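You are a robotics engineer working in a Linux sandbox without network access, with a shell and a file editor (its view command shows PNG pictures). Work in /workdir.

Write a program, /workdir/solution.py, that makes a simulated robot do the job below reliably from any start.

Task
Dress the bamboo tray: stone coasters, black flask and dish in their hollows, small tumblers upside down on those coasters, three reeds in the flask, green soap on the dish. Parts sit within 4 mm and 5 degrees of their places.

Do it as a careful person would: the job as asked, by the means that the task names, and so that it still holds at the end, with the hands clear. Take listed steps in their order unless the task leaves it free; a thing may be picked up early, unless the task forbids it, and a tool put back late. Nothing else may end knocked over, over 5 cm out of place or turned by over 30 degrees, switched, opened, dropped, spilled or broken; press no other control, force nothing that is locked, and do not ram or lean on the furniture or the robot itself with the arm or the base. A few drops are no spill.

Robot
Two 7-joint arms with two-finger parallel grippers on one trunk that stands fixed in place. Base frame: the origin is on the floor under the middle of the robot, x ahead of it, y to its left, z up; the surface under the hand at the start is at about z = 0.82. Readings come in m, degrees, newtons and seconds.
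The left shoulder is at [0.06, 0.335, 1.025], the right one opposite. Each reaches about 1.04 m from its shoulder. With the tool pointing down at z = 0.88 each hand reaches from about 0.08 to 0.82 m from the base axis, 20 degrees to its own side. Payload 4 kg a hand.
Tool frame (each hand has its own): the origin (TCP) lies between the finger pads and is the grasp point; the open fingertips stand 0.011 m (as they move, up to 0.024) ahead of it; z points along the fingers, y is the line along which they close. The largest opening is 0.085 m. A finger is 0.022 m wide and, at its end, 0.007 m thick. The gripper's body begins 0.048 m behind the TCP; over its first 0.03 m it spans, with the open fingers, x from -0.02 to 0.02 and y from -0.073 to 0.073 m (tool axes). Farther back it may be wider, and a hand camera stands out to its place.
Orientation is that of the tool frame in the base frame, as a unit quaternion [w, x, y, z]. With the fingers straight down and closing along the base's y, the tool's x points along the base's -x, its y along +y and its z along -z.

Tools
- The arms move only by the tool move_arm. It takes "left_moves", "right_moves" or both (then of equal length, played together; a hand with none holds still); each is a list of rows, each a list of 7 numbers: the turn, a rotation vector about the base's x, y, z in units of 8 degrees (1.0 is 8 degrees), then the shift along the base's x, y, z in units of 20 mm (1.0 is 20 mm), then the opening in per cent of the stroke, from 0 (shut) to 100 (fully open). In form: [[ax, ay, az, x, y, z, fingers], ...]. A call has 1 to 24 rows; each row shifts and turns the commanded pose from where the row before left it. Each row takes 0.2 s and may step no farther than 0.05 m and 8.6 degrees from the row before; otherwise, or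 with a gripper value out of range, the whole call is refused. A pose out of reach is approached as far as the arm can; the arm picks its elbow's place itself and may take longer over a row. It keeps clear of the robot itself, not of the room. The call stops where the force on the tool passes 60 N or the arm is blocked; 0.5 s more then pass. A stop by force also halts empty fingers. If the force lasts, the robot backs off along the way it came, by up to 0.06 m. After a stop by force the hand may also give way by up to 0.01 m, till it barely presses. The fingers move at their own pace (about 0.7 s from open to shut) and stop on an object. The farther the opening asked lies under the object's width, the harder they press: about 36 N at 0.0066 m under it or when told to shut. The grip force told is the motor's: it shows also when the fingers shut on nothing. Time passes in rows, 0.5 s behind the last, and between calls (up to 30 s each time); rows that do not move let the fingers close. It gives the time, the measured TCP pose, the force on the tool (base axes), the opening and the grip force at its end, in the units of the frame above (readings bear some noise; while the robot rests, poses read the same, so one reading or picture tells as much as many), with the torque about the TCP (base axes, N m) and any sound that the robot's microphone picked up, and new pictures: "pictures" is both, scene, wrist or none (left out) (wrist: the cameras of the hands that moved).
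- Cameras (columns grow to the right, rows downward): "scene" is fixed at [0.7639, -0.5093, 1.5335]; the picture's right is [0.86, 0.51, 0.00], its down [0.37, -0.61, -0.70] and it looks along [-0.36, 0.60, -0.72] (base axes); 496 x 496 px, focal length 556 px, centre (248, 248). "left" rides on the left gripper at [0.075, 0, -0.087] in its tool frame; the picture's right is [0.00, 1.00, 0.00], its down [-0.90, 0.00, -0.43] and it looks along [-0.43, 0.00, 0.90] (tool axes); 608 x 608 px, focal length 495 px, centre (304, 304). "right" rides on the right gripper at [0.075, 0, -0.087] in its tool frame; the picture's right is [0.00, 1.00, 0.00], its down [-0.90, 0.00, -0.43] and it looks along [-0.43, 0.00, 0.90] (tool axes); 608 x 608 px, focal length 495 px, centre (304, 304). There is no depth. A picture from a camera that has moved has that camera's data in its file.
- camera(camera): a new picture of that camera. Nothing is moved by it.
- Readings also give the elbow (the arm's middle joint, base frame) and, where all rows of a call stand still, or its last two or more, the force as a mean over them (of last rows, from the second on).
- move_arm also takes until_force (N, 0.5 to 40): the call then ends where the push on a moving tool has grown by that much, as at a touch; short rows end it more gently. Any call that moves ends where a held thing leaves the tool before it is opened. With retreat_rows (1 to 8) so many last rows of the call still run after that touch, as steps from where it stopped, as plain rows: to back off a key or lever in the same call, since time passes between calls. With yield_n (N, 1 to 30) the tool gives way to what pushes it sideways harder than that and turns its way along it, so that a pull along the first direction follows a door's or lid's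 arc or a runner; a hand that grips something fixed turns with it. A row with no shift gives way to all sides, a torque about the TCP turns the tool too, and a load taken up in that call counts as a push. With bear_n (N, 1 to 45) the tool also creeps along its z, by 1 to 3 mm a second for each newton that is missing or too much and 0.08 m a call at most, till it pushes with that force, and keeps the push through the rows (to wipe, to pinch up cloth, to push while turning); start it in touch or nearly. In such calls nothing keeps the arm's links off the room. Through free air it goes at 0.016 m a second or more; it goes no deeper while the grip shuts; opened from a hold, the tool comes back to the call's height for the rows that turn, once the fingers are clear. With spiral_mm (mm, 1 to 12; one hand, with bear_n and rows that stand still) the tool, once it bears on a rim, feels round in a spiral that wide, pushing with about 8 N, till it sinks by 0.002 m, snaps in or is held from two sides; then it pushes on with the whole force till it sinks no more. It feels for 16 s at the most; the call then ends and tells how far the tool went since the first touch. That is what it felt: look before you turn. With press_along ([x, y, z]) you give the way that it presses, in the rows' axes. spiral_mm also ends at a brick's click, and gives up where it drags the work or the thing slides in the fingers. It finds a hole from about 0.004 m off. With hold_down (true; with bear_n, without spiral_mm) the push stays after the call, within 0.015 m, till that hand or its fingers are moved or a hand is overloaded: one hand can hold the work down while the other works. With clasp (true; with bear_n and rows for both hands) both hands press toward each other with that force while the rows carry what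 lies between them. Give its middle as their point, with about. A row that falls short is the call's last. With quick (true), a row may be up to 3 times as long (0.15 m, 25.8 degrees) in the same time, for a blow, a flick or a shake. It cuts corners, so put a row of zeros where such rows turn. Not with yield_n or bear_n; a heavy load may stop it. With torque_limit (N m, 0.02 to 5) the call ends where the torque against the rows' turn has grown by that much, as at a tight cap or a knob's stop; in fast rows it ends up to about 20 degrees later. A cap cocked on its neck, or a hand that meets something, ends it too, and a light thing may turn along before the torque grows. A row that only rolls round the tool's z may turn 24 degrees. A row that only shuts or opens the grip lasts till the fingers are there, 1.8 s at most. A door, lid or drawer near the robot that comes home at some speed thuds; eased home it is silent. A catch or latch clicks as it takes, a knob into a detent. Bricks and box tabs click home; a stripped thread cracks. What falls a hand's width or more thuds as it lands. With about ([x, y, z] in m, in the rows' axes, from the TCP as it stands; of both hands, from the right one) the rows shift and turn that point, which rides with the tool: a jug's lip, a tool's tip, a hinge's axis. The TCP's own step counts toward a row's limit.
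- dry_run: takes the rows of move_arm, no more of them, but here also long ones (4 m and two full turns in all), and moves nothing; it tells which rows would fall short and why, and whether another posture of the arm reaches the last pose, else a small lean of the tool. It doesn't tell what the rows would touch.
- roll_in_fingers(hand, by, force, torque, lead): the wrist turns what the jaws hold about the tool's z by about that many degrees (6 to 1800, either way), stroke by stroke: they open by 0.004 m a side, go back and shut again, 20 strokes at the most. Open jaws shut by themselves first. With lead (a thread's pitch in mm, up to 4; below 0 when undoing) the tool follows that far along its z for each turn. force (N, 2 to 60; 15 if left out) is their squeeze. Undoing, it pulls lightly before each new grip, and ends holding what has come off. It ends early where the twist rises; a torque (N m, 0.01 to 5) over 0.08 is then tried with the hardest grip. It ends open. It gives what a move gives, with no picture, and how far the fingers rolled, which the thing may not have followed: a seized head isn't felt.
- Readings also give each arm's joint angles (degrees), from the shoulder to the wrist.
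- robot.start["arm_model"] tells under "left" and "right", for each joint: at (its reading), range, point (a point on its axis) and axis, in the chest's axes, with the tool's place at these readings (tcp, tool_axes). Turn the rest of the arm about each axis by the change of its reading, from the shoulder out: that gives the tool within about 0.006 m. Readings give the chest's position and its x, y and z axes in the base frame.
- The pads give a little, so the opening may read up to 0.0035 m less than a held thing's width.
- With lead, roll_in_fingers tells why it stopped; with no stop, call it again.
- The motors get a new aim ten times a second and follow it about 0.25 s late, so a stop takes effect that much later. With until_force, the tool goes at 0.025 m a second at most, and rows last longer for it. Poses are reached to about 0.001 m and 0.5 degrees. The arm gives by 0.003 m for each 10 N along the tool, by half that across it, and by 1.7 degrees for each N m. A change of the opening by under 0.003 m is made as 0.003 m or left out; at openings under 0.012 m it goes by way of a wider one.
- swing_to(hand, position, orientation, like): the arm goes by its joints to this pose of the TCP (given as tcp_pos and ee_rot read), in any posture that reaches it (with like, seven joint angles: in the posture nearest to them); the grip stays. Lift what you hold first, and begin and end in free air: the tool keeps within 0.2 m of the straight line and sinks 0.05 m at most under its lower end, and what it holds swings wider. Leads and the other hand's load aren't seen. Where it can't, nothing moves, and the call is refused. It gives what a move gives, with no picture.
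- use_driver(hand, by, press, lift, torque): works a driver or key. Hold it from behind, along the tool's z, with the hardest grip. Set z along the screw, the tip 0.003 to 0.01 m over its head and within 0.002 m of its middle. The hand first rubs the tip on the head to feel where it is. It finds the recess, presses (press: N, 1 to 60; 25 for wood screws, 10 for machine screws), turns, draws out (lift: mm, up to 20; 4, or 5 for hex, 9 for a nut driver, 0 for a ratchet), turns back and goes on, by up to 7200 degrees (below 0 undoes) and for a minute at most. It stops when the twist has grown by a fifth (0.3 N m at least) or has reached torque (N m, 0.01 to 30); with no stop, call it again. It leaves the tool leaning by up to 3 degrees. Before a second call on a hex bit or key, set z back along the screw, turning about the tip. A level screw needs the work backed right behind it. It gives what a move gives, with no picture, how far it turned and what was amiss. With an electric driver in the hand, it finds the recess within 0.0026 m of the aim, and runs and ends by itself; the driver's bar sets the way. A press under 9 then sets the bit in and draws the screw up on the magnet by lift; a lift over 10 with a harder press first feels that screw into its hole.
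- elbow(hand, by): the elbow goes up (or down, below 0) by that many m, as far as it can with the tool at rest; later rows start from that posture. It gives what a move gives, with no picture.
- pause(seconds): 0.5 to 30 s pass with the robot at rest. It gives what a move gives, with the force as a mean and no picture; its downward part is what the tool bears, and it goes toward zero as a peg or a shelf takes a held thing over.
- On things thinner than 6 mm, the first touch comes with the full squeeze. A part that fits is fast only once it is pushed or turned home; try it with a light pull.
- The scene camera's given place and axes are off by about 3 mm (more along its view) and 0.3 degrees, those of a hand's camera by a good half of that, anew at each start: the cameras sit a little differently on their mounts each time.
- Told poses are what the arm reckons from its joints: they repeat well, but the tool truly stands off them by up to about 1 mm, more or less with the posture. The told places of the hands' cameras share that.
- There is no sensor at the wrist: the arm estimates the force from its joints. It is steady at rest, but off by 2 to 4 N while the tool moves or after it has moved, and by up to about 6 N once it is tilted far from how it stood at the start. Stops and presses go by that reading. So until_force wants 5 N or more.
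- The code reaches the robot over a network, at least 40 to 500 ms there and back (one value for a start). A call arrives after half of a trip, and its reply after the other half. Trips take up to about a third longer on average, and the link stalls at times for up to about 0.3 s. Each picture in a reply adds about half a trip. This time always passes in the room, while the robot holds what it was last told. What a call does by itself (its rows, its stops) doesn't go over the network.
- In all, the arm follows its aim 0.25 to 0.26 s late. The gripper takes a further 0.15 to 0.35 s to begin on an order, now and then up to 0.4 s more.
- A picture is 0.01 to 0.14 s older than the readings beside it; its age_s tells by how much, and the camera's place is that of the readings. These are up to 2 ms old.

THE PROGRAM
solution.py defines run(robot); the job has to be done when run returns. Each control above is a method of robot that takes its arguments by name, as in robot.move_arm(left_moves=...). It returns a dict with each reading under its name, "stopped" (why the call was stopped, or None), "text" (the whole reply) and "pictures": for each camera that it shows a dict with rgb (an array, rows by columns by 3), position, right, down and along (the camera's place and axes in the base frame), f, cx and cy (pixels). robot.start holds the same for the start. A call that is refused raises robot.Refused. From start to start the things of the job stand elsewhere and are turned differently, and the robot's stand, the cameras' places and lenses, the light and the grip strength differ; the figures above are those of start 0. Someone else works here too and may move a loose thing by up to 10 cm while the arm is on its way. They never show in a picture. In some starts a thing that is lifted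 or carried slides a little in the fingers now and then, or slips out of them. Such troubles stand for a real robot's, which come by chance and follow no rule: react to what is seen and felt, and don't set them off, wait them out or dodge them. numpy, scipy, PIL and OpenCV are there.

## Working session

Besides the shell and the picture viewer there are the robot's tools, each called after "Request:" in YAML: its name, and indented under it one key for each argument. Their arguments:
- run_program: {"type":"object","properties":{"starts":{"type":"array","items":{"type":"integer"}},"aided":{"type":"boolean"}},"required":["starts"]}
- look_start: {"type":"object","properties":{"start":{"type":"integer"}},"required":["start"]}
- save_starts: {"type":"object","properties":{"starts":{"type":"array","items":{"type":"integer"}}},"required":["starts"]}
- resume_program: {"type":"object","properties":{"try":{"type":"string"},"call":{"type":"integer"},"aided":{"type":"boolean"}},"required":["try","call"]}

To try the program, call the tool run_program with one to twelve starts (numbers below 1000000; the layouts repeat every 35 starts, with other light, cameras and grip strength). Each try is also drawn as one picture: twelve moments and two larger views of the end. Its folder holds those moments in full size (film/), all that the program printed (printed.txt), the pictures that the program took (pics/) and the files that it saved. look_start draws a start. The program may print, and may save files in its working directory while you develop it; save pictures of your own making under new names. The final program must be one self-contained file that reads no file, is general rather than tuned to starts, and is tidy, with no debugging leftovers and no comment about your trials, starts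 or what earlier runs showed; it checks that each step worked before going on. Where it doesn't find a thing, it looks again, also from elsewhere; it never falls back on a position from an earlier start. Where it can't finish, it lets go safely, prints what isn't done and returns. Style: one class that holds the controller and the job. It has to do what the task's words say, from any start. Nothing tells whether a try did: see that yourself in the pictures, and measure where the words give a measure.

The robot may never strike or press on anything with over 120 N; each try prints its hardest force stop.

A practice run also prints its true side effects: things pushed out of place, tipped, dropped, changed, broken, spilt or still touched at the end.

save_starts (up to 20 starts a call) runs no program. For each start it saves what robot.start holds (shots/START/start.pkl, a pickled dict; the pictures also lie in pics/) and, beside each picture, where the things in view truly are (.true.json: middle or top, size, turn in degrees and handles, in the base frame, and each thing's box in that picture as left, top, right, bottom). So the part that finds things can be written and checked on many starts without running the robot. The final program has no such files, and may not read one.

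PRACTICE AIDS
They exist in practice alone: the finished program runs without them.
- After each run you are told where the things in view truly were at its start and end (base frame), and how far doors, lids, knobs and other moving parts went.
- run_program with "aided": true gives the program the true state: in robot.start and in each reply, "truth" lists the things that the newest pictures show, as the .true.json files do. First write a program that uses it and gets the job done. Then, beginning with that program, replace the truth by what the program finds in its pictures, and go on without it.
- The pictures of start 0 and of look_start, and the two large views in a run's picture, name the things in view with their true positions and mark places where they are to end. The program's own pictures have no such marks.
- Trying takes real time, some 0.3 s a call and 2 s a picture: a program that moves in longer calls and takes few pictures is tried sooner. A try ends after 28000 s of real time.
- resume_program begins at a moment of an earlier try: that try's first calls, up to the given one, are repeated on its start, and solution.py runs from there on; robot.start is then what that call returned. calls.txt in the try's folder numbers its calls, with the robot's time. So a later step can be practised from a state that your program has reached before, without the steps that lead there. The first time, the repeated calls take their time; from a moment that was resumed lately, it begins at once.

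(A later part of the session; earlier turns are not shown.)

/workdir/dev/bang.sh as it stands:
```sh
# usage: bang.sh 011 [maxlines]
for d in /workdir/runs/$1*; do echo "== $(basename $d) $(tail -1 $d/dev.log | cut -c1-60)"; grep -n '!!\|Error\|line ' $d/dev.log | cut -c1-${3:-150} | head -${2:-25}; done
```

```bash
cd /workdir/dev && sh bang.sh 017 14 150; wc -l p*.py
```

```text
== 017_start102 259 584.8 END
36: 54 140.7 !!plan flask right cost 15.9 w 36 at [658.7 -75.7 820. ] az 104 lean 0
42: 65 166.9 !! set_aside right
== 017_start18 238 560.8 END
== 017_start21 247 553.1 END
== 017_start23 259 569.3 END
60: 93 224.1 !! put ended holding
== 017_start25 263 649.7 END
56: 85 212.6 !! SLIP [[0.6174, -0.3089, 0.941]]
57: 85 212.6 !! TEXT heard: thud
58: 85 215.0 !! move right False miss [ -68.2 -131.7    0.2] [  -0.4   -0.1 -100. ] q [-11.6  34.6 -25.2  82.8  20.7  57.3 -28.2] model [  9.4  50.3  
59: 85 215.0 !! put ended holding
60: 85 215.0 !! find dish
61: 89 221.4 !! search dish True [ 588.8 -302.9  820. ] tilt 0 E[0.8 0.1 0.5] T0
62: 89 221.4 !! inspect dish
99:142 368.1 !! unwind left
== 017_start26 262 624.7 END
85:134 319.9 !! unwind right
== 017_start27 876 2261.9 END
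55: 80 209.3 !! TEXT heard: thud
60: 87 227.5 !! put ended holding
65: 95 242.7 !! put ended holding
70:103 257.8 !! put ended holding
75:110 271.6 !! put ended holding
80:117 285.5 !! put ended holding
85:124 299.5 !! put ended holding
90:134 317.3 !! put ended holding
95:141 331.2 !! put ended holding
100:148 345.4 !! put ended holding
105:155 359.6 !! put ended holding
111:163 375.5 !! put ended holding
112:163 375.5 !! set_aside left
162:237 570.6 !! confirm failed reed views 1 tint False
== 017_start36 244 551.2 END
== 017_start46 300 798.5 END
55: 86 236.6 !! SLIP [[0.5805, -0.1826, 0.9107]]
56: 86 238.4 !! move right False miss [  0.3  -0.8 -31.7] [-0.   0.1 -0. ] q [-14.2  35.1 -39.4  96.5  23.6  40.3   5.9] model [ 12.   26.5   0.   94.
57: 86 238.4 !! pick -> False
58: 86 238.4 !! find dish
59: 90 246.1 !! search dish True [ 583.4 -183.7  820. ] tilt 0 E[-0.6  0.3  0.5] T0
60: 90 246.1 !! inspect dish
107:158 428.4 !! SLIP [[0.55, 0.0737, 1.1283]]
110:161 439.4 !! set_aside right
117:171 466.7 !! confirm failed tumbler views 1 tint True
118:171 466.7 !! inspect tumbler
120:173 469.9 !! confirm failed tumbler views 1 tint True
121:173 469.9 !! find tumbler
122:177 476.8 !! search tumbler True [462.5 123.9 820. ] tilt 0 E[-0.5  0.9  0. ] T0
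123:177 476.8 !! inspect tumbler
== 017_start86 254 626.7 END
36: 58 166.4 !!plan flask right cost 16.1 w 54 at [658.9 -90.5 820. ] az 6 lean 18
130:193 480.6 !! put ended holding
  310 p1_head.py
  245 p2_vision.py
  338 p3_motion.py
  443 p4_job.py
   36 pf.py
   36 pf2.py
   41 pf3.py
   43 pf4.py
 1492 total
```

```bash
cd /workdir/dev && cat p1_head.py p2_vision.py
```

```text
"""Dresses the bamboo tray with coasters, flask, dish, upturned tumblers, reeds and soap.

Things are found by fitting their edges to the pictures of the hand cameras. Grasps and
paths are chosen for reach and clearance. Every step is checked and redone if it failed.
Lengths are in metres; poses are 4 x 4 transforms, a thing's with its origin under its middle.
"""
from contextlib import suppress
from itertools import product
from types import SimpleNamespace as Record

import cv2
import numpy as np
from scipy import ndimage
from scipy.spatial.transform import Rotation


# ---------------------------------------------------------------- geometry

UP = np.array([0.0, 0.0, 1.0])


def frame(position=(0, 0, 0), rotation=None):
    pose = np.eye(4)
    pose[:3, 3] = position
    if rotation is not None:
        pose[:3, :3] = rotation
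    return pose


def turn(axis, degrees):
    return frame(rotation=Rotation.from_euler(axis, degrees, degrees=True).as_matrix())


def raised(pose, height):
    return frame(height * UP) @ pose


def inverse(pose):
    return np.linalg.inv(pose)


def carried(pose, points):
    """Points of a frame (or of several frames), told in the parent frame."""
    points = np.asarray(points, float)
    if points.ndim == 1:
        return pose[..., :3, :3] @ points + pose[..., :3, 3]
    return points @ np.swapaxes(pose[..., :3, :3], -1, -2) + pose[..., None, :3, 3]


def twisted(pose, twist):
    """The pose shifted by twist[:3] and turned about its own origin by twist[3:], in the parent's axes."""
    return frame(pose[:3, 3] + twist[:3], Rotation.from_rotvec(twist[3:]).as_matrix() @ pose[:3, :3])


def twist_between(start, end):
    return np.r_[end[:3, 3] - start[:3, 3], Rotation.from_matrix(end[:3, :3] @ start[:3, :3].T).as_rotvec()]


def way_between(start, end, count):
    """Evenly spaced poses after one pose and up to another."""
    twists = np.outer(np.arange(1, count + 1) / count, twist_between(start, end))
    poses = np.tile(start, (count, 1, 1))
    poses[:, :3, 3] += twists[:, :3]
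    poses[:, :3, :3] = Rotation.from_rotvec(twists[:, 3:]).as_matrix() @ start[:3, :3]
    return poses


def length(vectors):
    return np.linalg.norm(vectors, axis=-1)


def unit(vectors):
    return vectors / (length(vectors)[..., None] + 1e-12)


def angle(first, second, about=None):
    """Degrees from one direction to another, with a sign if an axis is given."""
    normal = np.cross(first, second)
    sine = length(normal) if about is None else (normal * about).sum(-1)
    return np.degrees(np.arctan2(sine, (first * second).sum(-1)))


def on_level(eye, points, height):
    """Where the lines of sight through points meet a level."""
    return eye + (points - eye) * (height - eye[2]) / (points[..., 2:] - eye[2])


def ring(half_x, half_y, corner, z, x=0.0):
    """Corners of a level rectangle with rounded corners; a circle if these take it all."""
    steps = 12 if corner >= half_y else 3 if corner else 0
    angles = (np.arange(4)[:, None] + np.linspace(0, 1, steps + 1)) * np.pi / 2
    signs = np.array([[1, 1], [-1, 1], [-1, -1], [1, -1]])[:, None]
    points = signs * [half_x - corner, half_y - corner] + corner * np.stack([np.cos(angles), np.sin(angles)], -1)
    points = (points[:, :-1] if corner >= half_y else points).reshape(-1, 2)
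    return np.c_[points + [x, 0], np.full(len(points), z)]


def circle(radius, z, x=0.0):
    return ring(radius, radius, radius, z, x)


def body_edges(rings, sharp, ribbed=False):
    """Edges of the body spanned by rings, as rows of start, end, two face normals and sharpness."""
    rings = np.array(rings)
    ahead = np.roll(rings, -1, 1)
    cap = np.broadcast_to(UP, (1,) + rings.shape[1:])
    sides = unit(np.cross(ahead[:-1] - rings[:-1], rings[1:] - rings[:-1]))
    faces = np.concatenate([-cap, sides, cap])
    ones = np.ones(rings.shape[:2] + (1,))
    around = np.concatenate([rings, ahead, faces[:-1], faces[1:], ones * np.reshape(sharp, (-1, 1, 1))], -1)
    upward = np.concatenate([rings[:-1], rings[1:], sides, np.roll(sides, 1, 1), ones[1:] * ribbed], -1)
    return np.vstack([around.reshape(-1, 13), upward.reshape(-1, 13)])


def box_edges(half_x, half_y, height):
    return body_edges([ring(half_x - 0.0005, half_y - 0.0005, 0, 0), ring(half_x, half_y, 0, height)], [1, 1], True)


def block_edges(profile, corner, sharp):
    return body_edges([ring(half_x, half_y, corner, z) for half_x, half_y, z in profile], sharp)


def round_edges(profile, sharp=(0, 0, 0, 0)):
    return body_edges([circle(radius, z) for radius, z in profile], sharp)


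def disc_edges(radius, height, bevel):
    return round_edges([(radius - bevel, 0), (radius, bevel), (radius, height - bevel), (radius - bevel, height)])


def face_edges(outline):
    """Edges of an outline on an upward face."""
    up = np.broadcast_to(UP, outline.shape)
    return np.c_[outline, np.roll(outline, -1, 0), up, up, np.ones(len(outline))]


def solid(pose, half, is_round=False):
    """A box or cylinder about the origin of a frame."""
    return Record(pose=pose, half=np.asarray(half, float), is_round=is_round)


def distance(body, points):
    """How far points lie outside a solid; negative within it."""
    local = (points - body.pose[:3, 3]) @ body.pose[:3, :3]
    beyond = np.abs(local) - body.half
    if body.is_round:
        beyond = np.stack([length(local[..., :2]) - body.half[0], beyond[..., 2]], -1)
    return length(np.maximum(beyond, 0)) + np.minimum(beyond.max(-1), 0)


def hides(body, eye, points):
    """Which of the points a solid hides from an eye."""
    start = (eye - body.pose[:3, 3]) @ body.pose[:3, :3]
    rays = unit(points - eye) @ body.pose[:3, :3] + 1e-9
    crossings = np.stack([(-body.half - start) / rays, (body.half - start) / rays])
    enter, leave = crossings.min(0).max(1), crossings.max(0).min(1)
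    if body.is_round:
        square, half_slope = (rays[:, :2] ** 2).sum(1), rays[:, :2] @ start[:2]
        root = np.sqrt(np.maximum(half_slope ** 2 - square * (start[:2] @ start[:2] - body.half[0] ** 2), 0))
        enter, leave = np.maximum(enter, (-half_slope - root) / square), np.minimum(leave, (root - half_slope) / square)
    return (enter < leave) & (leave > 0) & (enter < length(points - eye) - 0.0025)


# ---------------------------------------------------------------- the things

def shape(half, edges, tint, repeat=1, grip=0.0, squeeze=0.012, proof=0.42, falls=(), is_clear=False):
    """A kind of thing.

    half: half its size. tint: bounds on the logarithms of red over green and of blue over green,
    against those of the counter. repeat: the turn that leaves it alike. grip: how deep the pads
    take it. squeeze: how far under its width they are told to shut. proof: the share of its edges
    that a picture has to bear out. falls: turns by which it may come to lie.
    """
    return Record(half=np.array(half), edges=np.vstack(edges), tint=tint, repeat=repeat, is_round=repeat < 90,
                  grip=grip, squeeze=squeeze, proof=proof, rests=[np.eye(4), *(turn(*fall) for fall in falls)],
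                  is_clear=is_clear)


COUNTER = 0.82
WORKSPACE = (0.3, -0.65), (0.95, 0.65)
COASTER_HOLLOWS, FLASK_HOLLOW, DISH_HOLLOW = (-0.126, -0.042), 0.042, 0.126
FLASK_HOLES, STAND_HOLES = ((0.0, 0.0), (-0.0164, -6.5), (0.0164, 6.5)), (-0.032, 0.0, 0.032)
TRAY_DEPTH, DISH_DEPTH, FLASK_DEPTH, STAND_DEPTH = 0.003, 0.004, 0.055, 0.028

SHAPES = {
    "tray": shape(
        (0.17, 0.048, 0.007),
        [box_edges(0.1699, 0.0479, 0.014), *(face_edges(circle(0.0338, 0.014, x)) for x in COASTER_HOLLOWS),
         face_edges(ring(0.0288, 0.0198, 0, 0.014, FLASK_HOLLOW)),
         face_edges(ring(0.0298, 0.0398, 0, 0.014, DISH_HOLLOW))],
        tint=((0.05, 0.8), (-3.0, -0.25)), repeat=360),
    "stand": shape(
        (0.046, 0.022, 0.017), [box_edges(0.046, 0.022, 0.034)], tint=((0.05, 0.4), (-0.6, -0.05)), repeat=180),
    "coaster": shape(
        (0.032, 0.032, 0.0055), [disc_edges(0.0319, 0.011, 0.0009)], tint=((-0.3, 0.06), (-0.1, 0.4)),
        grip=0.008, proof=0.5),
    "flask": shape(
        (0.027, 0.018, 0.035),
        [block_edges([(0.0255, 0.0165, 0), (0.0269, 0.0179, 0.0014), (0.0269, 0.0179, 0.0569),
                      (0.0251, 0.0161, 0.0603)], 0.0025, [0, 0, 0, 0]),
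         block_edges([(0.0239, 0.0139, 0.0603), (0.0239, 0.0139, 0.0692), (0.0232, 0.0132, 0.07)], 0.0017, [0, 0, 0]),
         *(face_edges(circle(0.005, 0.07, x)) for x, _ in FLASK_HOLES)],
        tint=((-0.5, 0.5), (-0.7, 0.6)), repeat=180, grip=0.032, squeeze=0.003, falls=[("x", 90), ("y", 90)]),
    "dish": shape(
        (0.028, 0.038, 0.0075),
        [block_edges([(0.0277, 0.0377, 0), (0.0279, 0.0379, 0.0002), (0.0279, 0.0379, 0.0146),
                      (0.0271, 0.0371, 0.015)], 0.0011, [0, 0, 1, 0]), face_edges(circle(0.0239, 0.015))],
        tint=((0.15, 0.9), (-4.0, -0.5)), repeat=180, grip=0.0103, falls=[("x", 180)]),
    "soap": shape(
        (0.021, 0.021, 0.0085), [disc_edges(0.0209, 0.017, 0.0015)], tint=((-0.6, -0.1), (-0.45, 0.15)), grip=0.0105),
    "tumbler": shape(
        (0.0278, 0.0278, 0.039),
        [round_edges([(0.0238, 0), (0.0262, 0.0325), (0.0278, 0.066), (0.0278, 0.078)], [0, 0, 0, 1]),
         round_edges([(0.0215, 0.014), (0.023, 0.0255), (0.0251, 0.078)], [0, 0, 1])],
        tint=((-0.1, 0.1), (-0.2, 0.2)), grip=0.024, proof=0.38, falls=[("x", 180), ("y", 88.5)], is_clear=True),
    "reed": shape(
        (0.003, 0.003, 0.085), [disc_edges(0.003, 0.17, 0.0003), face_edges(circle(0.0027, 0.17))],
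        tint=((0.02, 0.26), (-0.55, -0.05)), grip=0.018, falls=[("y", 90)]),
}


# ---------------------------------------------------------------- the robot

SIDES = {"left": 1, "right": -1}
STROKE = 0.0853
REACH = 40
UPPER_ARM, FOREARM, WRIST = 0.4208, 0.3143, 0.3095
PAD_HALF_WIDTH, PAD_LENGTH = 0.011, 0.0375
PAD = np.array(list(product(np.linspace(-1, 1, 23) * PAD_HALF_WIDTH, [0], np.linspace(-PAD_LENGTH, 0, 38))))
LEANS = (-25, -15, 0, 10, 18, 25, 32, 40, 50, 60, 70)
TAKE_GAP, PUT_GAP = 0.016, 0.008
NUDGES = (0, 0, 0.0022, -0.0022, 0, 0.0044, -0.0044)
CRUISE = 0.92
DETOUR, BLOCKED = 14, 1000
# The least, the range of ease and the most: of each joint, of the wrist's span and of its level part.
POSTURE_BOUNDS = np.array([
    (-100, -60, 60, 100), (-35, -5, 80, 100), (-2, -1, 1, 2), (0, 10, 118, 138), (-140, -90, 90, 140),
    (15, 35, 95, 112), (-160, -60, 60, 160), (0.2, 0.3, 0.67, 0.724), (0.15, 0.25, 0.7, 0.8)])
MOUNT = frame((0.075, 0, -0.087), Rotation.from_euler("zy", (90, -25.475), degrees=True).as_matrix())


def pointing(position, heading, lean):
    """A tool that points down, with its camera toward a heading and leaning that way."""
    return frame(position) @ turn("z", heading) @ turn("y", -lean) @ turn("x", 180)


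def shoulder(hand):
    return np.array([0.06, 0.335 * SIDES[hand], 1.025])


def parked(hand):
    """A tool's pose out of the other's way."""
    return pointing((0.42, 0.64 * SIDES[hand], 1.18), 20 * SIDES[hand], 20)


def ready(hand):
    """A tool's pose high over the counter, where the arm is at ease."""
    return pointing((0.59, 0.32 * SIDES[hand], 1.16), 0, 20)


def fingertip(opening):
    """How far the fingertips stand ahead of the tool's origin."""
    return np.sqrt(0.0575 ** 2 - (opening / 2 - 0.0057) ** 2) - 0.0324


def finger_solids(tool, opening):
    tip, half = fingertip(opening), opening / 2
    parts = [(0.004, 0.0195, (0.0118, 0.0044, 0.02)), (0.009, 0.027, (0.009, 0.005, 0.021)),
             (0.018, 0.057, (0.02, 0.018, 0.019))]
    return [solid(tool @ frame((0, side * (half + out), tip - back)), size)
            for side in (1, -1) for out, back, size in parts]


def hand_solids(tool, opening):
    return finger_solids(tool, opening) + [solid(tool @ frame((0, 0, -0.21)), (0.048, 0.048, 0.15), True),
                                           solid(tool @ frame((0.065, 0, -0.125)), (0.04, 0.05, 0.045))]


def pad_edges(opening):
    """Edges of the finger pads that a hand's own camera sees."""
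    tip, x, edges = fingertip(opening), PAD_HALF_WIDTH, []
    root, bend = tip - PAD_LENGTH, tip - 0.005
    for side in (1, -1):
        inner, layer, outer, near, far = side * (opening / 2 + np.array([0, 0.0015, 0.0066, 0.002, 0.0059]))
        for start, end in [((x, outer, root + 0.002), (x, outer, bend)), ((x, layer, root + 0.001), (x, layer, bend)),
                           ((x, near, root), (x, far, root)),
                           ((x - 0.00117, near, tip - 0.00179), (x - 0.00117, far, tip - 0.00179)),
                           ((x - 0.005, inner, tip), (0.005 - x, inner, tip)),
                           ((-x, inner, bend), (-x, inner, root + 0.012))]:
            edges.append(np.r_[start, end, -UP, -UP, 1])
    return np.array(edges)


def hand_spheres(opening):
    """Middles and radii of spheres that fill a hand and its wrist."""
    tip, half, swing = fingertip(opening), opening / 2, np.radians(37 - 44 * opening / STROKE)
    knuckle = np.array([half + 0.0255, tip - 0.051])
    lever = np.array([0.0306 + 0.032 * np.cos(swing), -0.0845 + 0.032 * np.sin(swing)])
    finger = [(x, half + 0.0033, tip - back, 0.0033)
              for x in (-0.0077, 0, 0.0077) for back in (0.0033, 0.011, 0.02, 0.031)]
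    finger += [(x, half + 0.007, tip - back, 0.005) for x in (-0.003, 0.003) for back in (0.012, 0.022, 0.032)]
    finger += [(x, *point, 0.008) for x in (-0.006, 0.006)
               for point in [(half + 0.014, tip - 0.043), *np.linspace(knuckle, lever, 3)]]
    finger += [(x, *point, 0.008) for x in (-0.012, 0.012)
               for point in np.linspace((half + 0.0075, tip - 0.0445), (0.0132, -0.079), 3)]
    body = [(0, y, -0.072, 0.027) for y in (-0.02, 0, 0.02)] + [(0.08, 0, -0.1, 0.024)]
    body += [(0, 0, z, 0.046) for z in np.arange(-0.105, -0.33, -0.03)]
    body += [(0.058, y, -0.151, 0.026) for y in (-0.028, 0, 0.028)]
    body += [(-0.035, y, z, 0.021) for y in (-0.015, 0.015) for z in (-0.092, -0.112)]
    return np.vstack([finger, np.multiply(finger, (1, -1, 1, 1)), body])


class TrayDresser:
    """Controls both arms and does the job."""

    def __init__(self, robot):
        self.robot = robot
        self.readings = robot.start
        self.height_errors = dict.fromkeys(SIDES, 0.0)
        self.tools = {hand: self.told_tool(hand) for hand in SIDES}
        self.openings = dict.fromkeys(SIDES, STROKE)
        self.mounts = dict.fromkeys(SIDES, MOUNT)
        self.counter_colours = {}
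        self.things = []
        self.unseen_zones = []
        self.spots = []
        self.grips = {}
        self.scatter = np.vstack([np.zeros(6), np.random.default_rng(0).uniform(-2, 2, (299, 6))])

    # ------------------------------------------------------------ pictures

    def view(self, hand):
        """The picture that came with the newest readings."""
        picture = self.readings["pictures"][hand]
        image = picture["rgb"].astype(np.float32)
        slope = ndimage.gaussian_filter(image, (1, 1, 0), order=(0, 1, 0))
        tool, opening = self.told_tool(hand), self.readings[hand + "_gripper_width"]
        blockers = finger_solids(tool, opening)
        if hand in self.grips:
            blockers.append(self.body(self.grips[hand].thing))
        return Record(hand=hand, image=image, grain=np.median(length(slope)) + 0.05, tool=tool, opening=opening,
                      pose=tool @ self.mounts[hand], focal=picture["f"], blockers=blockers,
                      centre=np.array([picture["cx"], picture["cy"]]) - 0.5)

    @staticmethod
    def project(view, points):
        """Pixels and depths of points."""
        local = (points - view.pose[:3, 3]) @ view.pose[:3, :3]
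        depth = np.maximum(local[..., 2], 0.01)
        return view.centre + view.focal * local[..., :2] / depth[..., None], depth

    def visible(self, view, points, blockers):
        pixels, _ = self.project(view, points)
        seen = (np.abs(pixels - view.centre) < view.centre - 4).all(1)
        for body in blockers:
            if seen.any():
                seen[seen] = ~hides(body, view.pose[:3, 3], points[seen])
        return seen

    @staticmethod
    def outline(edges, pose, eye, is_clear):
        """Starts and ends of those edges that stand out to an eye."""
        sight = carried(inverse(pose), eye) - edges[:, :3]
        first, second = (sight * edges[:, 6:9]).sum(1) > 0, (sight * edges[:, 9:12]).sum(1) > 0
        edges = edges[(first != second) | ((edges[:, 12] > 0) & (first | second | is_clear))]
        return carried(pose, edges[:, :3]), carried(pose, edges[:, 3:6])

    def edge_cues(self, view, edges, pose, anchor, blockers=(), is_clear=False):
        """For points along the edges: pixels moved per twist of the anchor, and the contrast across the edge."""
        starts, ends = self.outline(edges, pose, view.pose[:3, 3], is_clear)
        (first, near), (last, far) = self.project(view, starts), self.project(view, ends)
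        spans = np.minimum(length(last - first), 2000) + 1e-6
        marks = np.arange(1.0, spans.sum(), np.clip(spans.sum() / 300, 2, 5))
        index = np.searchsorted(np.cumsum(spans), marks)
        part = 1 - (np.cumsum(spans)[index] - marks) / spans[index]
        part = part * near[index] / (part * near[index] + (1 - part) * far[index])
        points = starts[index] + part[:, None] * (ends - starts)[index]
        seen = self.visible(view, points, blockers)
        points, along = points[seen], unit(last - first)[index[seen]]
        offsets = np.arange(-REACH - 3.5, REACH + 3.6, 0.5)
        if not len(points):
            return np.zeros((0, 6)), np.zeros((0, len(offsets) - 12))
        pixels, depth = self.project(view, points)
        across = along[:, ::-1] * (1, -1)
        pull = np.c_[view.focal * across, -((pixels - view.centre) * across).sum(1)] / depth[:, None]
        pull = pull @ view.pose[:3, :3].T @ anchor[:3, :3]
        lines = pixels[:, None] + offsets[:, None] * across[:, None]
        colours = sum(cv2.remap(view.image, (lines + step * along[:, None]).astype(np.float32), None,
                                cv2.INTER_LINEAR, borderMode=cv2.BORDER_REPLICATE) for step in (-1, 0, 1)) / 3
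        contrast = length(ndimage.gaussian_filter1d(colours, 2, axis=1, order=1))[:, 6:-6] / view.grain
        return np.c_[pull, np.cross(carried(inverse(anchor), points), pull)], contrast * (3.3 if is_clear else 2)

    @staticmethod
    def crests(contrast):
        """How surely each step across an edge is a crest of the contrast, and that crest's offset in pixels."""
        before, peak, after = contrast[:, :-2], contrast[:, 1:-1], contrast[:, 2:]
        sureness = (peak >= before) * (peak > after) * peak ** 4 / (peak ** 4 + 4.0 ** 4)
        finer = np.clip((after - before) / (2 * peak - before - after + 1e-9), -1, 1) / 4
        return sureness, np.arange(-REACH, REACH + 0.1, 0.5) + finer

    def align(self, cues, spread):
        """The twist that lays edges on the pictures, and the share of them that is then borne out.

        cues(twist) gives the edge cues; spread holds the doubt in each part of the twist.
        Many trial twists climb to the nearest crests, and the best one is kept.
        """
        spread, twist = np.array(spread) + 1e-7, np.zeros(6)
        for count, scale, windows in ((300, 1, (4, 2.5, 1.5, 1)), (40, 0.3, (2, 1.4, 1)), (1, 0, (1, 0.8))):
            pulls, contrast = cues(twist)
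            if len(pulls) < 12:
                return twist, 0.0
            sureness, offsets = self.crests(contrast)
            squares = (pulls[:, :, None] * pulls[:, None]).reshape(-1, 36)
            trials = self.scatter[:count] * spread * scale
            for window in windows:
                mass, moment = (ndimage.gaussian_filter1d(part, 2 * window, mode="constant") * 5 * window
                                for part in (sureness, sureness * offsets))
                for _ in range(3):
                    steps = np.round(2 * (trials @ pulls.T + REACH)).astype(int).clip(0, 4 * REACH)
                    steps = np.arange(len(pulls)), steps
                    weights, aims = np.minimum(mass[steps], 1), moment[steps] / (mass[steps] + 1e-9)
                    normal = (weights @ squares).reshape(-1, 6, 6) + np.diag(4 / spread ** 2)
                    drive = (weights * aims) @ pulls - 4 * twist / spread ** 2
                    trials = np.linalg.solve(normal, drive[..., None])[..., 0]
            best = np.argmax(weights.mean(1) - 0.004 * length((twist + trials) / spread) ** 2)
            twist = twist + trials[best]
        return twist, weights.mean()

    def calibrate(self, hand, views):
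        """Finds where a hand's camera truly sits from how it sees the finger pads."""
        def cues(twist):
            found = [self.edge_cues(view, pad_edges(view.opening), view.tool @ frame(twist[:3]), view.tool)
                     for view in views]
            return map(np.vstack, zip(*found))

        twist, _ = self.align(cues, (0.002, 0.002, 0.004, 0, 0, 0))
        self.mounts[hand] = frame(-twist[:3]) @ self.mounts[hand]
        for view in views:
            view.pose = view.tool @ self.mounts[hand]
        pixels = np.vstack([view.image[:350:8, ::8].reshape(-1, 3) for view in views])
        self.counter_colours[hand] = np.median(pixels[pixels[:, 1] > np.median(pixels[:, 1])], 0)

    def fit(self, thing, views, spread, anchor=None, guess=None):
        """A thing's pose in the views and how well they bear it out. The spread is in mm and degrees."""
        guess = thing.pose if guess is None else guess
        anchor = frame(guess[:3, 3]) if anchor is None else anchor
        is_clear = thing.shape.is_clear
        others = [self.body(other) for other in self.known() if other is not thing]

        def moved(twist):
            return anchor @ twisted(np.eye(4), twist) @ inverse(anchor) @ guess

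        def cues(twist):
            pose = moved(twist)
            itself = [] if is_clear else [self.body(thing, pose, -0.0008)]
            found = [self.edge_cues(view, thing.shape.edges, pose, anchor, others + itself + (
                view.blockers[:6] if self.holder(thing) else view.blockers), is_clear) for view in views]
            return map(np.vstack, zip(*found))

        twist, support = self.align(cues, np.r_[np.multiply(spread[:3], 0.001), np.radians(spread[3:])])
        return moved(twist), support

    def fit_leaning(self, thing, views, spread, anchor, leans):
        """The best of the fits that begin from leans about an anchor's x and y. More lean needs more proof."""
        fits = [self.fit(thing, views, spread, anchor, anchor @ turn("xy", lean) @ inverse(anchor) @ thing.pose)
                for lean in leans]
        return max(fits, key=lambda fit: fit[1] - 0.85 * length(twist_between(thing.pose, fit[0])[3:]))

    def has_tint(self, thing, pose, views):
        """Whether the views show the thing's own colour at a pose. Glass shows that of the counter behind it."""
        spread, colours = 0.3 if thing.shape.is_round else 0.42, []
        inside = carried(pose, (self.scatter[:60, :3] * spread + UP) * thing.shape.half)
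        others = [self.body(other) for other in self.known()
                  if other is not thing and (other.base is thing or thing.shape.is_clear)]
        for view in views:
            points = on_level(view.pose[:3, 3], inside, COUNTER) if thing.shape.is_clear else inside
            pixels = self.project(view, points[self.visible(view, points, view.blockers + others)])[0]
            pixels = pixels.round().astype(int)
            colours += list((view.image[pixels[:, 1], pixels[:, 0]] + 4) / (self.counter_colours[view.hand] + 4))
        if len(colours) < 8:
            return thing.shape.is_clear
        red, green, blue = np.median(np.log(colours), 0)
        return all(low < value < high for value, (low, high) in zip((red - green, blue - green), thing.shape.tint))

    def edge_map(self, views, corner, size, masks, faintest):
        """Edges on a level plane in cells of 1.5 mm, each a complex number with twice its normal's angle."""
        grid = corner + 0.0015 * np.stack([*np.meshgrid(*map(np.arange, size)), np.zeros(size[::-1])], -1)
        total, count = np.zeros(size[::-1], complex), np.zeros(size[::-1])
        for view in views:
            pixels = self.project(view, grid)[0].astype(np.float32)
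            free = np.ones(view.image.shape[:2], np.uint8)
            for body in view.blockers + masks:
                corners = circle(1, 1) if body.is_round else ring(1, 1, 0, 1)
                corners = carried(body.pose, body.half * np.vstack([corners, -corners]))
                cv2.fillConvexPoly(free, cv2.convexHull(self.project(view, corners)[0].astype(np.int32)), 0)
            free = cv2.erode(cv2.remap(free, pixels, None, cv2.INTER_NEAREST), np.ones((3, 3), np.uint8))
            flat = cv2.remap(cv2.GaussianBlur(view.image, (0, 0), 0.7), pixels, None, cv2.INTER_LINEAR)
            slope = (cv2.Sobel(flat, -1, 1, 0) + 1j * cv2.Sobel(flat, -1, 0, 1)) / 8
            edges = (slope ** 2).sum(2)
            total += free * edges / (np.abs(edges) + (faintest * view.grain) ** 2)
            count += free
        return total / (count + 0.5)

    def sightings(self, thing, rest, views, low, high, masks):
        """The likeliest poses, between two corners of the counter, of a thing that is turned from a rest pose."""
        starts, ends = self.outline(thing.shape.edges, rest, 100 * UP, False)
        heights = (starts[:, 2] + ends[:, 2]) / 2
        upper = heights > min(self.body(thing, rest).pose[2, 3], heights.max()) - 0.003
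        starts, ends = starts[upper], ends[upper]
        pieces = np.ceil(length(ends - starts) / 0.0005).astype(int)
        points = np.vstack([np.linspace(*line, endpoint=False) for line in zip(starts, ends, pieces)])
        normals = np.repeat(-np.exp(2j * np.arctan2(*(ends - starts).T[1::-1])), pieces)
        radius = length(points[:, :2]).max()
        corner = np.r_[np.subtract(low, radius), np.median(points[:, 2])]
        size = tuple(((np.subtract(high, low) + 2 * radius) / 0.0015).astype(int))
        edges = self.edge_map(views, corner, size, masks, 2.5 if thing.shape.is_clear else 5)
        shrink = 1 + int(radius / 0.07)
        cell, middle = 0.0015 * shrink, int(radius / 0.0015 / shrink) + 2
        parts = [cv2.resize(part, None, fx=1 / shrink, fy=1 / shrink, interpolation=cv2.INTER_AREA)
                 for part in (edges.real, edges.imag)]
        repeat = thing.shape.repeat if abs(rest[2, 2]) > 0.9 else 360
        yaws, scores = np.arange(0, np.radians(repeat), 2 * cell / radius), []
        for yaw in yaws:
            cells = (points[:, 0] + 1j * points[:, 1]) * np.exp(1j * yaw) / cell + middle * (1 + 1j)
            kernel = np.zeros((2 * middle + 1,) * 2, complex)
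            np.add.at(kernel, (cells.imag.round().astype(int), cells.real.round().astype(int)), normals)
            kernel *= np.exp(2j * yaw) / len(points)
            scores.append(sum(cv2.filter2D(part.astype(np.float32), -1, weights, borderType=cv2.BORDER_CONSTANT)
                              for part, weights in zip(parts, (kernel.real, kernel.imag))))
        best = np.max(scores, 0)
        rows, columns = np.nonzero(best == ndimage.maximum_filter(best, 9))
        order = np.argsort(-best[rows, columns])[:16]
        return [frame((*corner[:2] + cell * np.array([column, row]) + (cell - 0.0015) / 2, 0))
                @ turn("z", np.degrees(yaws[np.argmax([score[row, column] for score in scores])])) @ rest
                for row, column in zip(rows[order], columns[order])]

    # ------------------------------------------------------------ the world

    @staticmethod
    def body(thing, pose=None, margin=0.0):
        pose = thing.pose if pose is None else pose
        return solid(pose @ frame(thing.shape.half[2] * UP), thing.shape.half + margin, thing.shape.is_round)

    def holder(self, thing):
        return next((hand for hand, grip in self.grips.items() if grip.thing is thing), None)

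    def told_tool(self, hand):
        """A tool's pose in the newest readings. The camera's axes, where given, tell its turn more finely."""
        picture = (self.readings.get("pictures") or {}).get(hand)
        if picture:
            camera = Rotation.from_matrix(np.c_[picture["right"], picture["down"], picture["along"]])
            rotation = camera.as_matrix() @ MOUNT[:3, :3].T
        else:
            rotation = Rotation.from_quat(np.roll(self.readings[hand + "_ee_rot"], -1)).as_matrix()
        return raised(frame(self.readings[hand + "_tcp_pos"], rotation), self.height_errors[hand])
```

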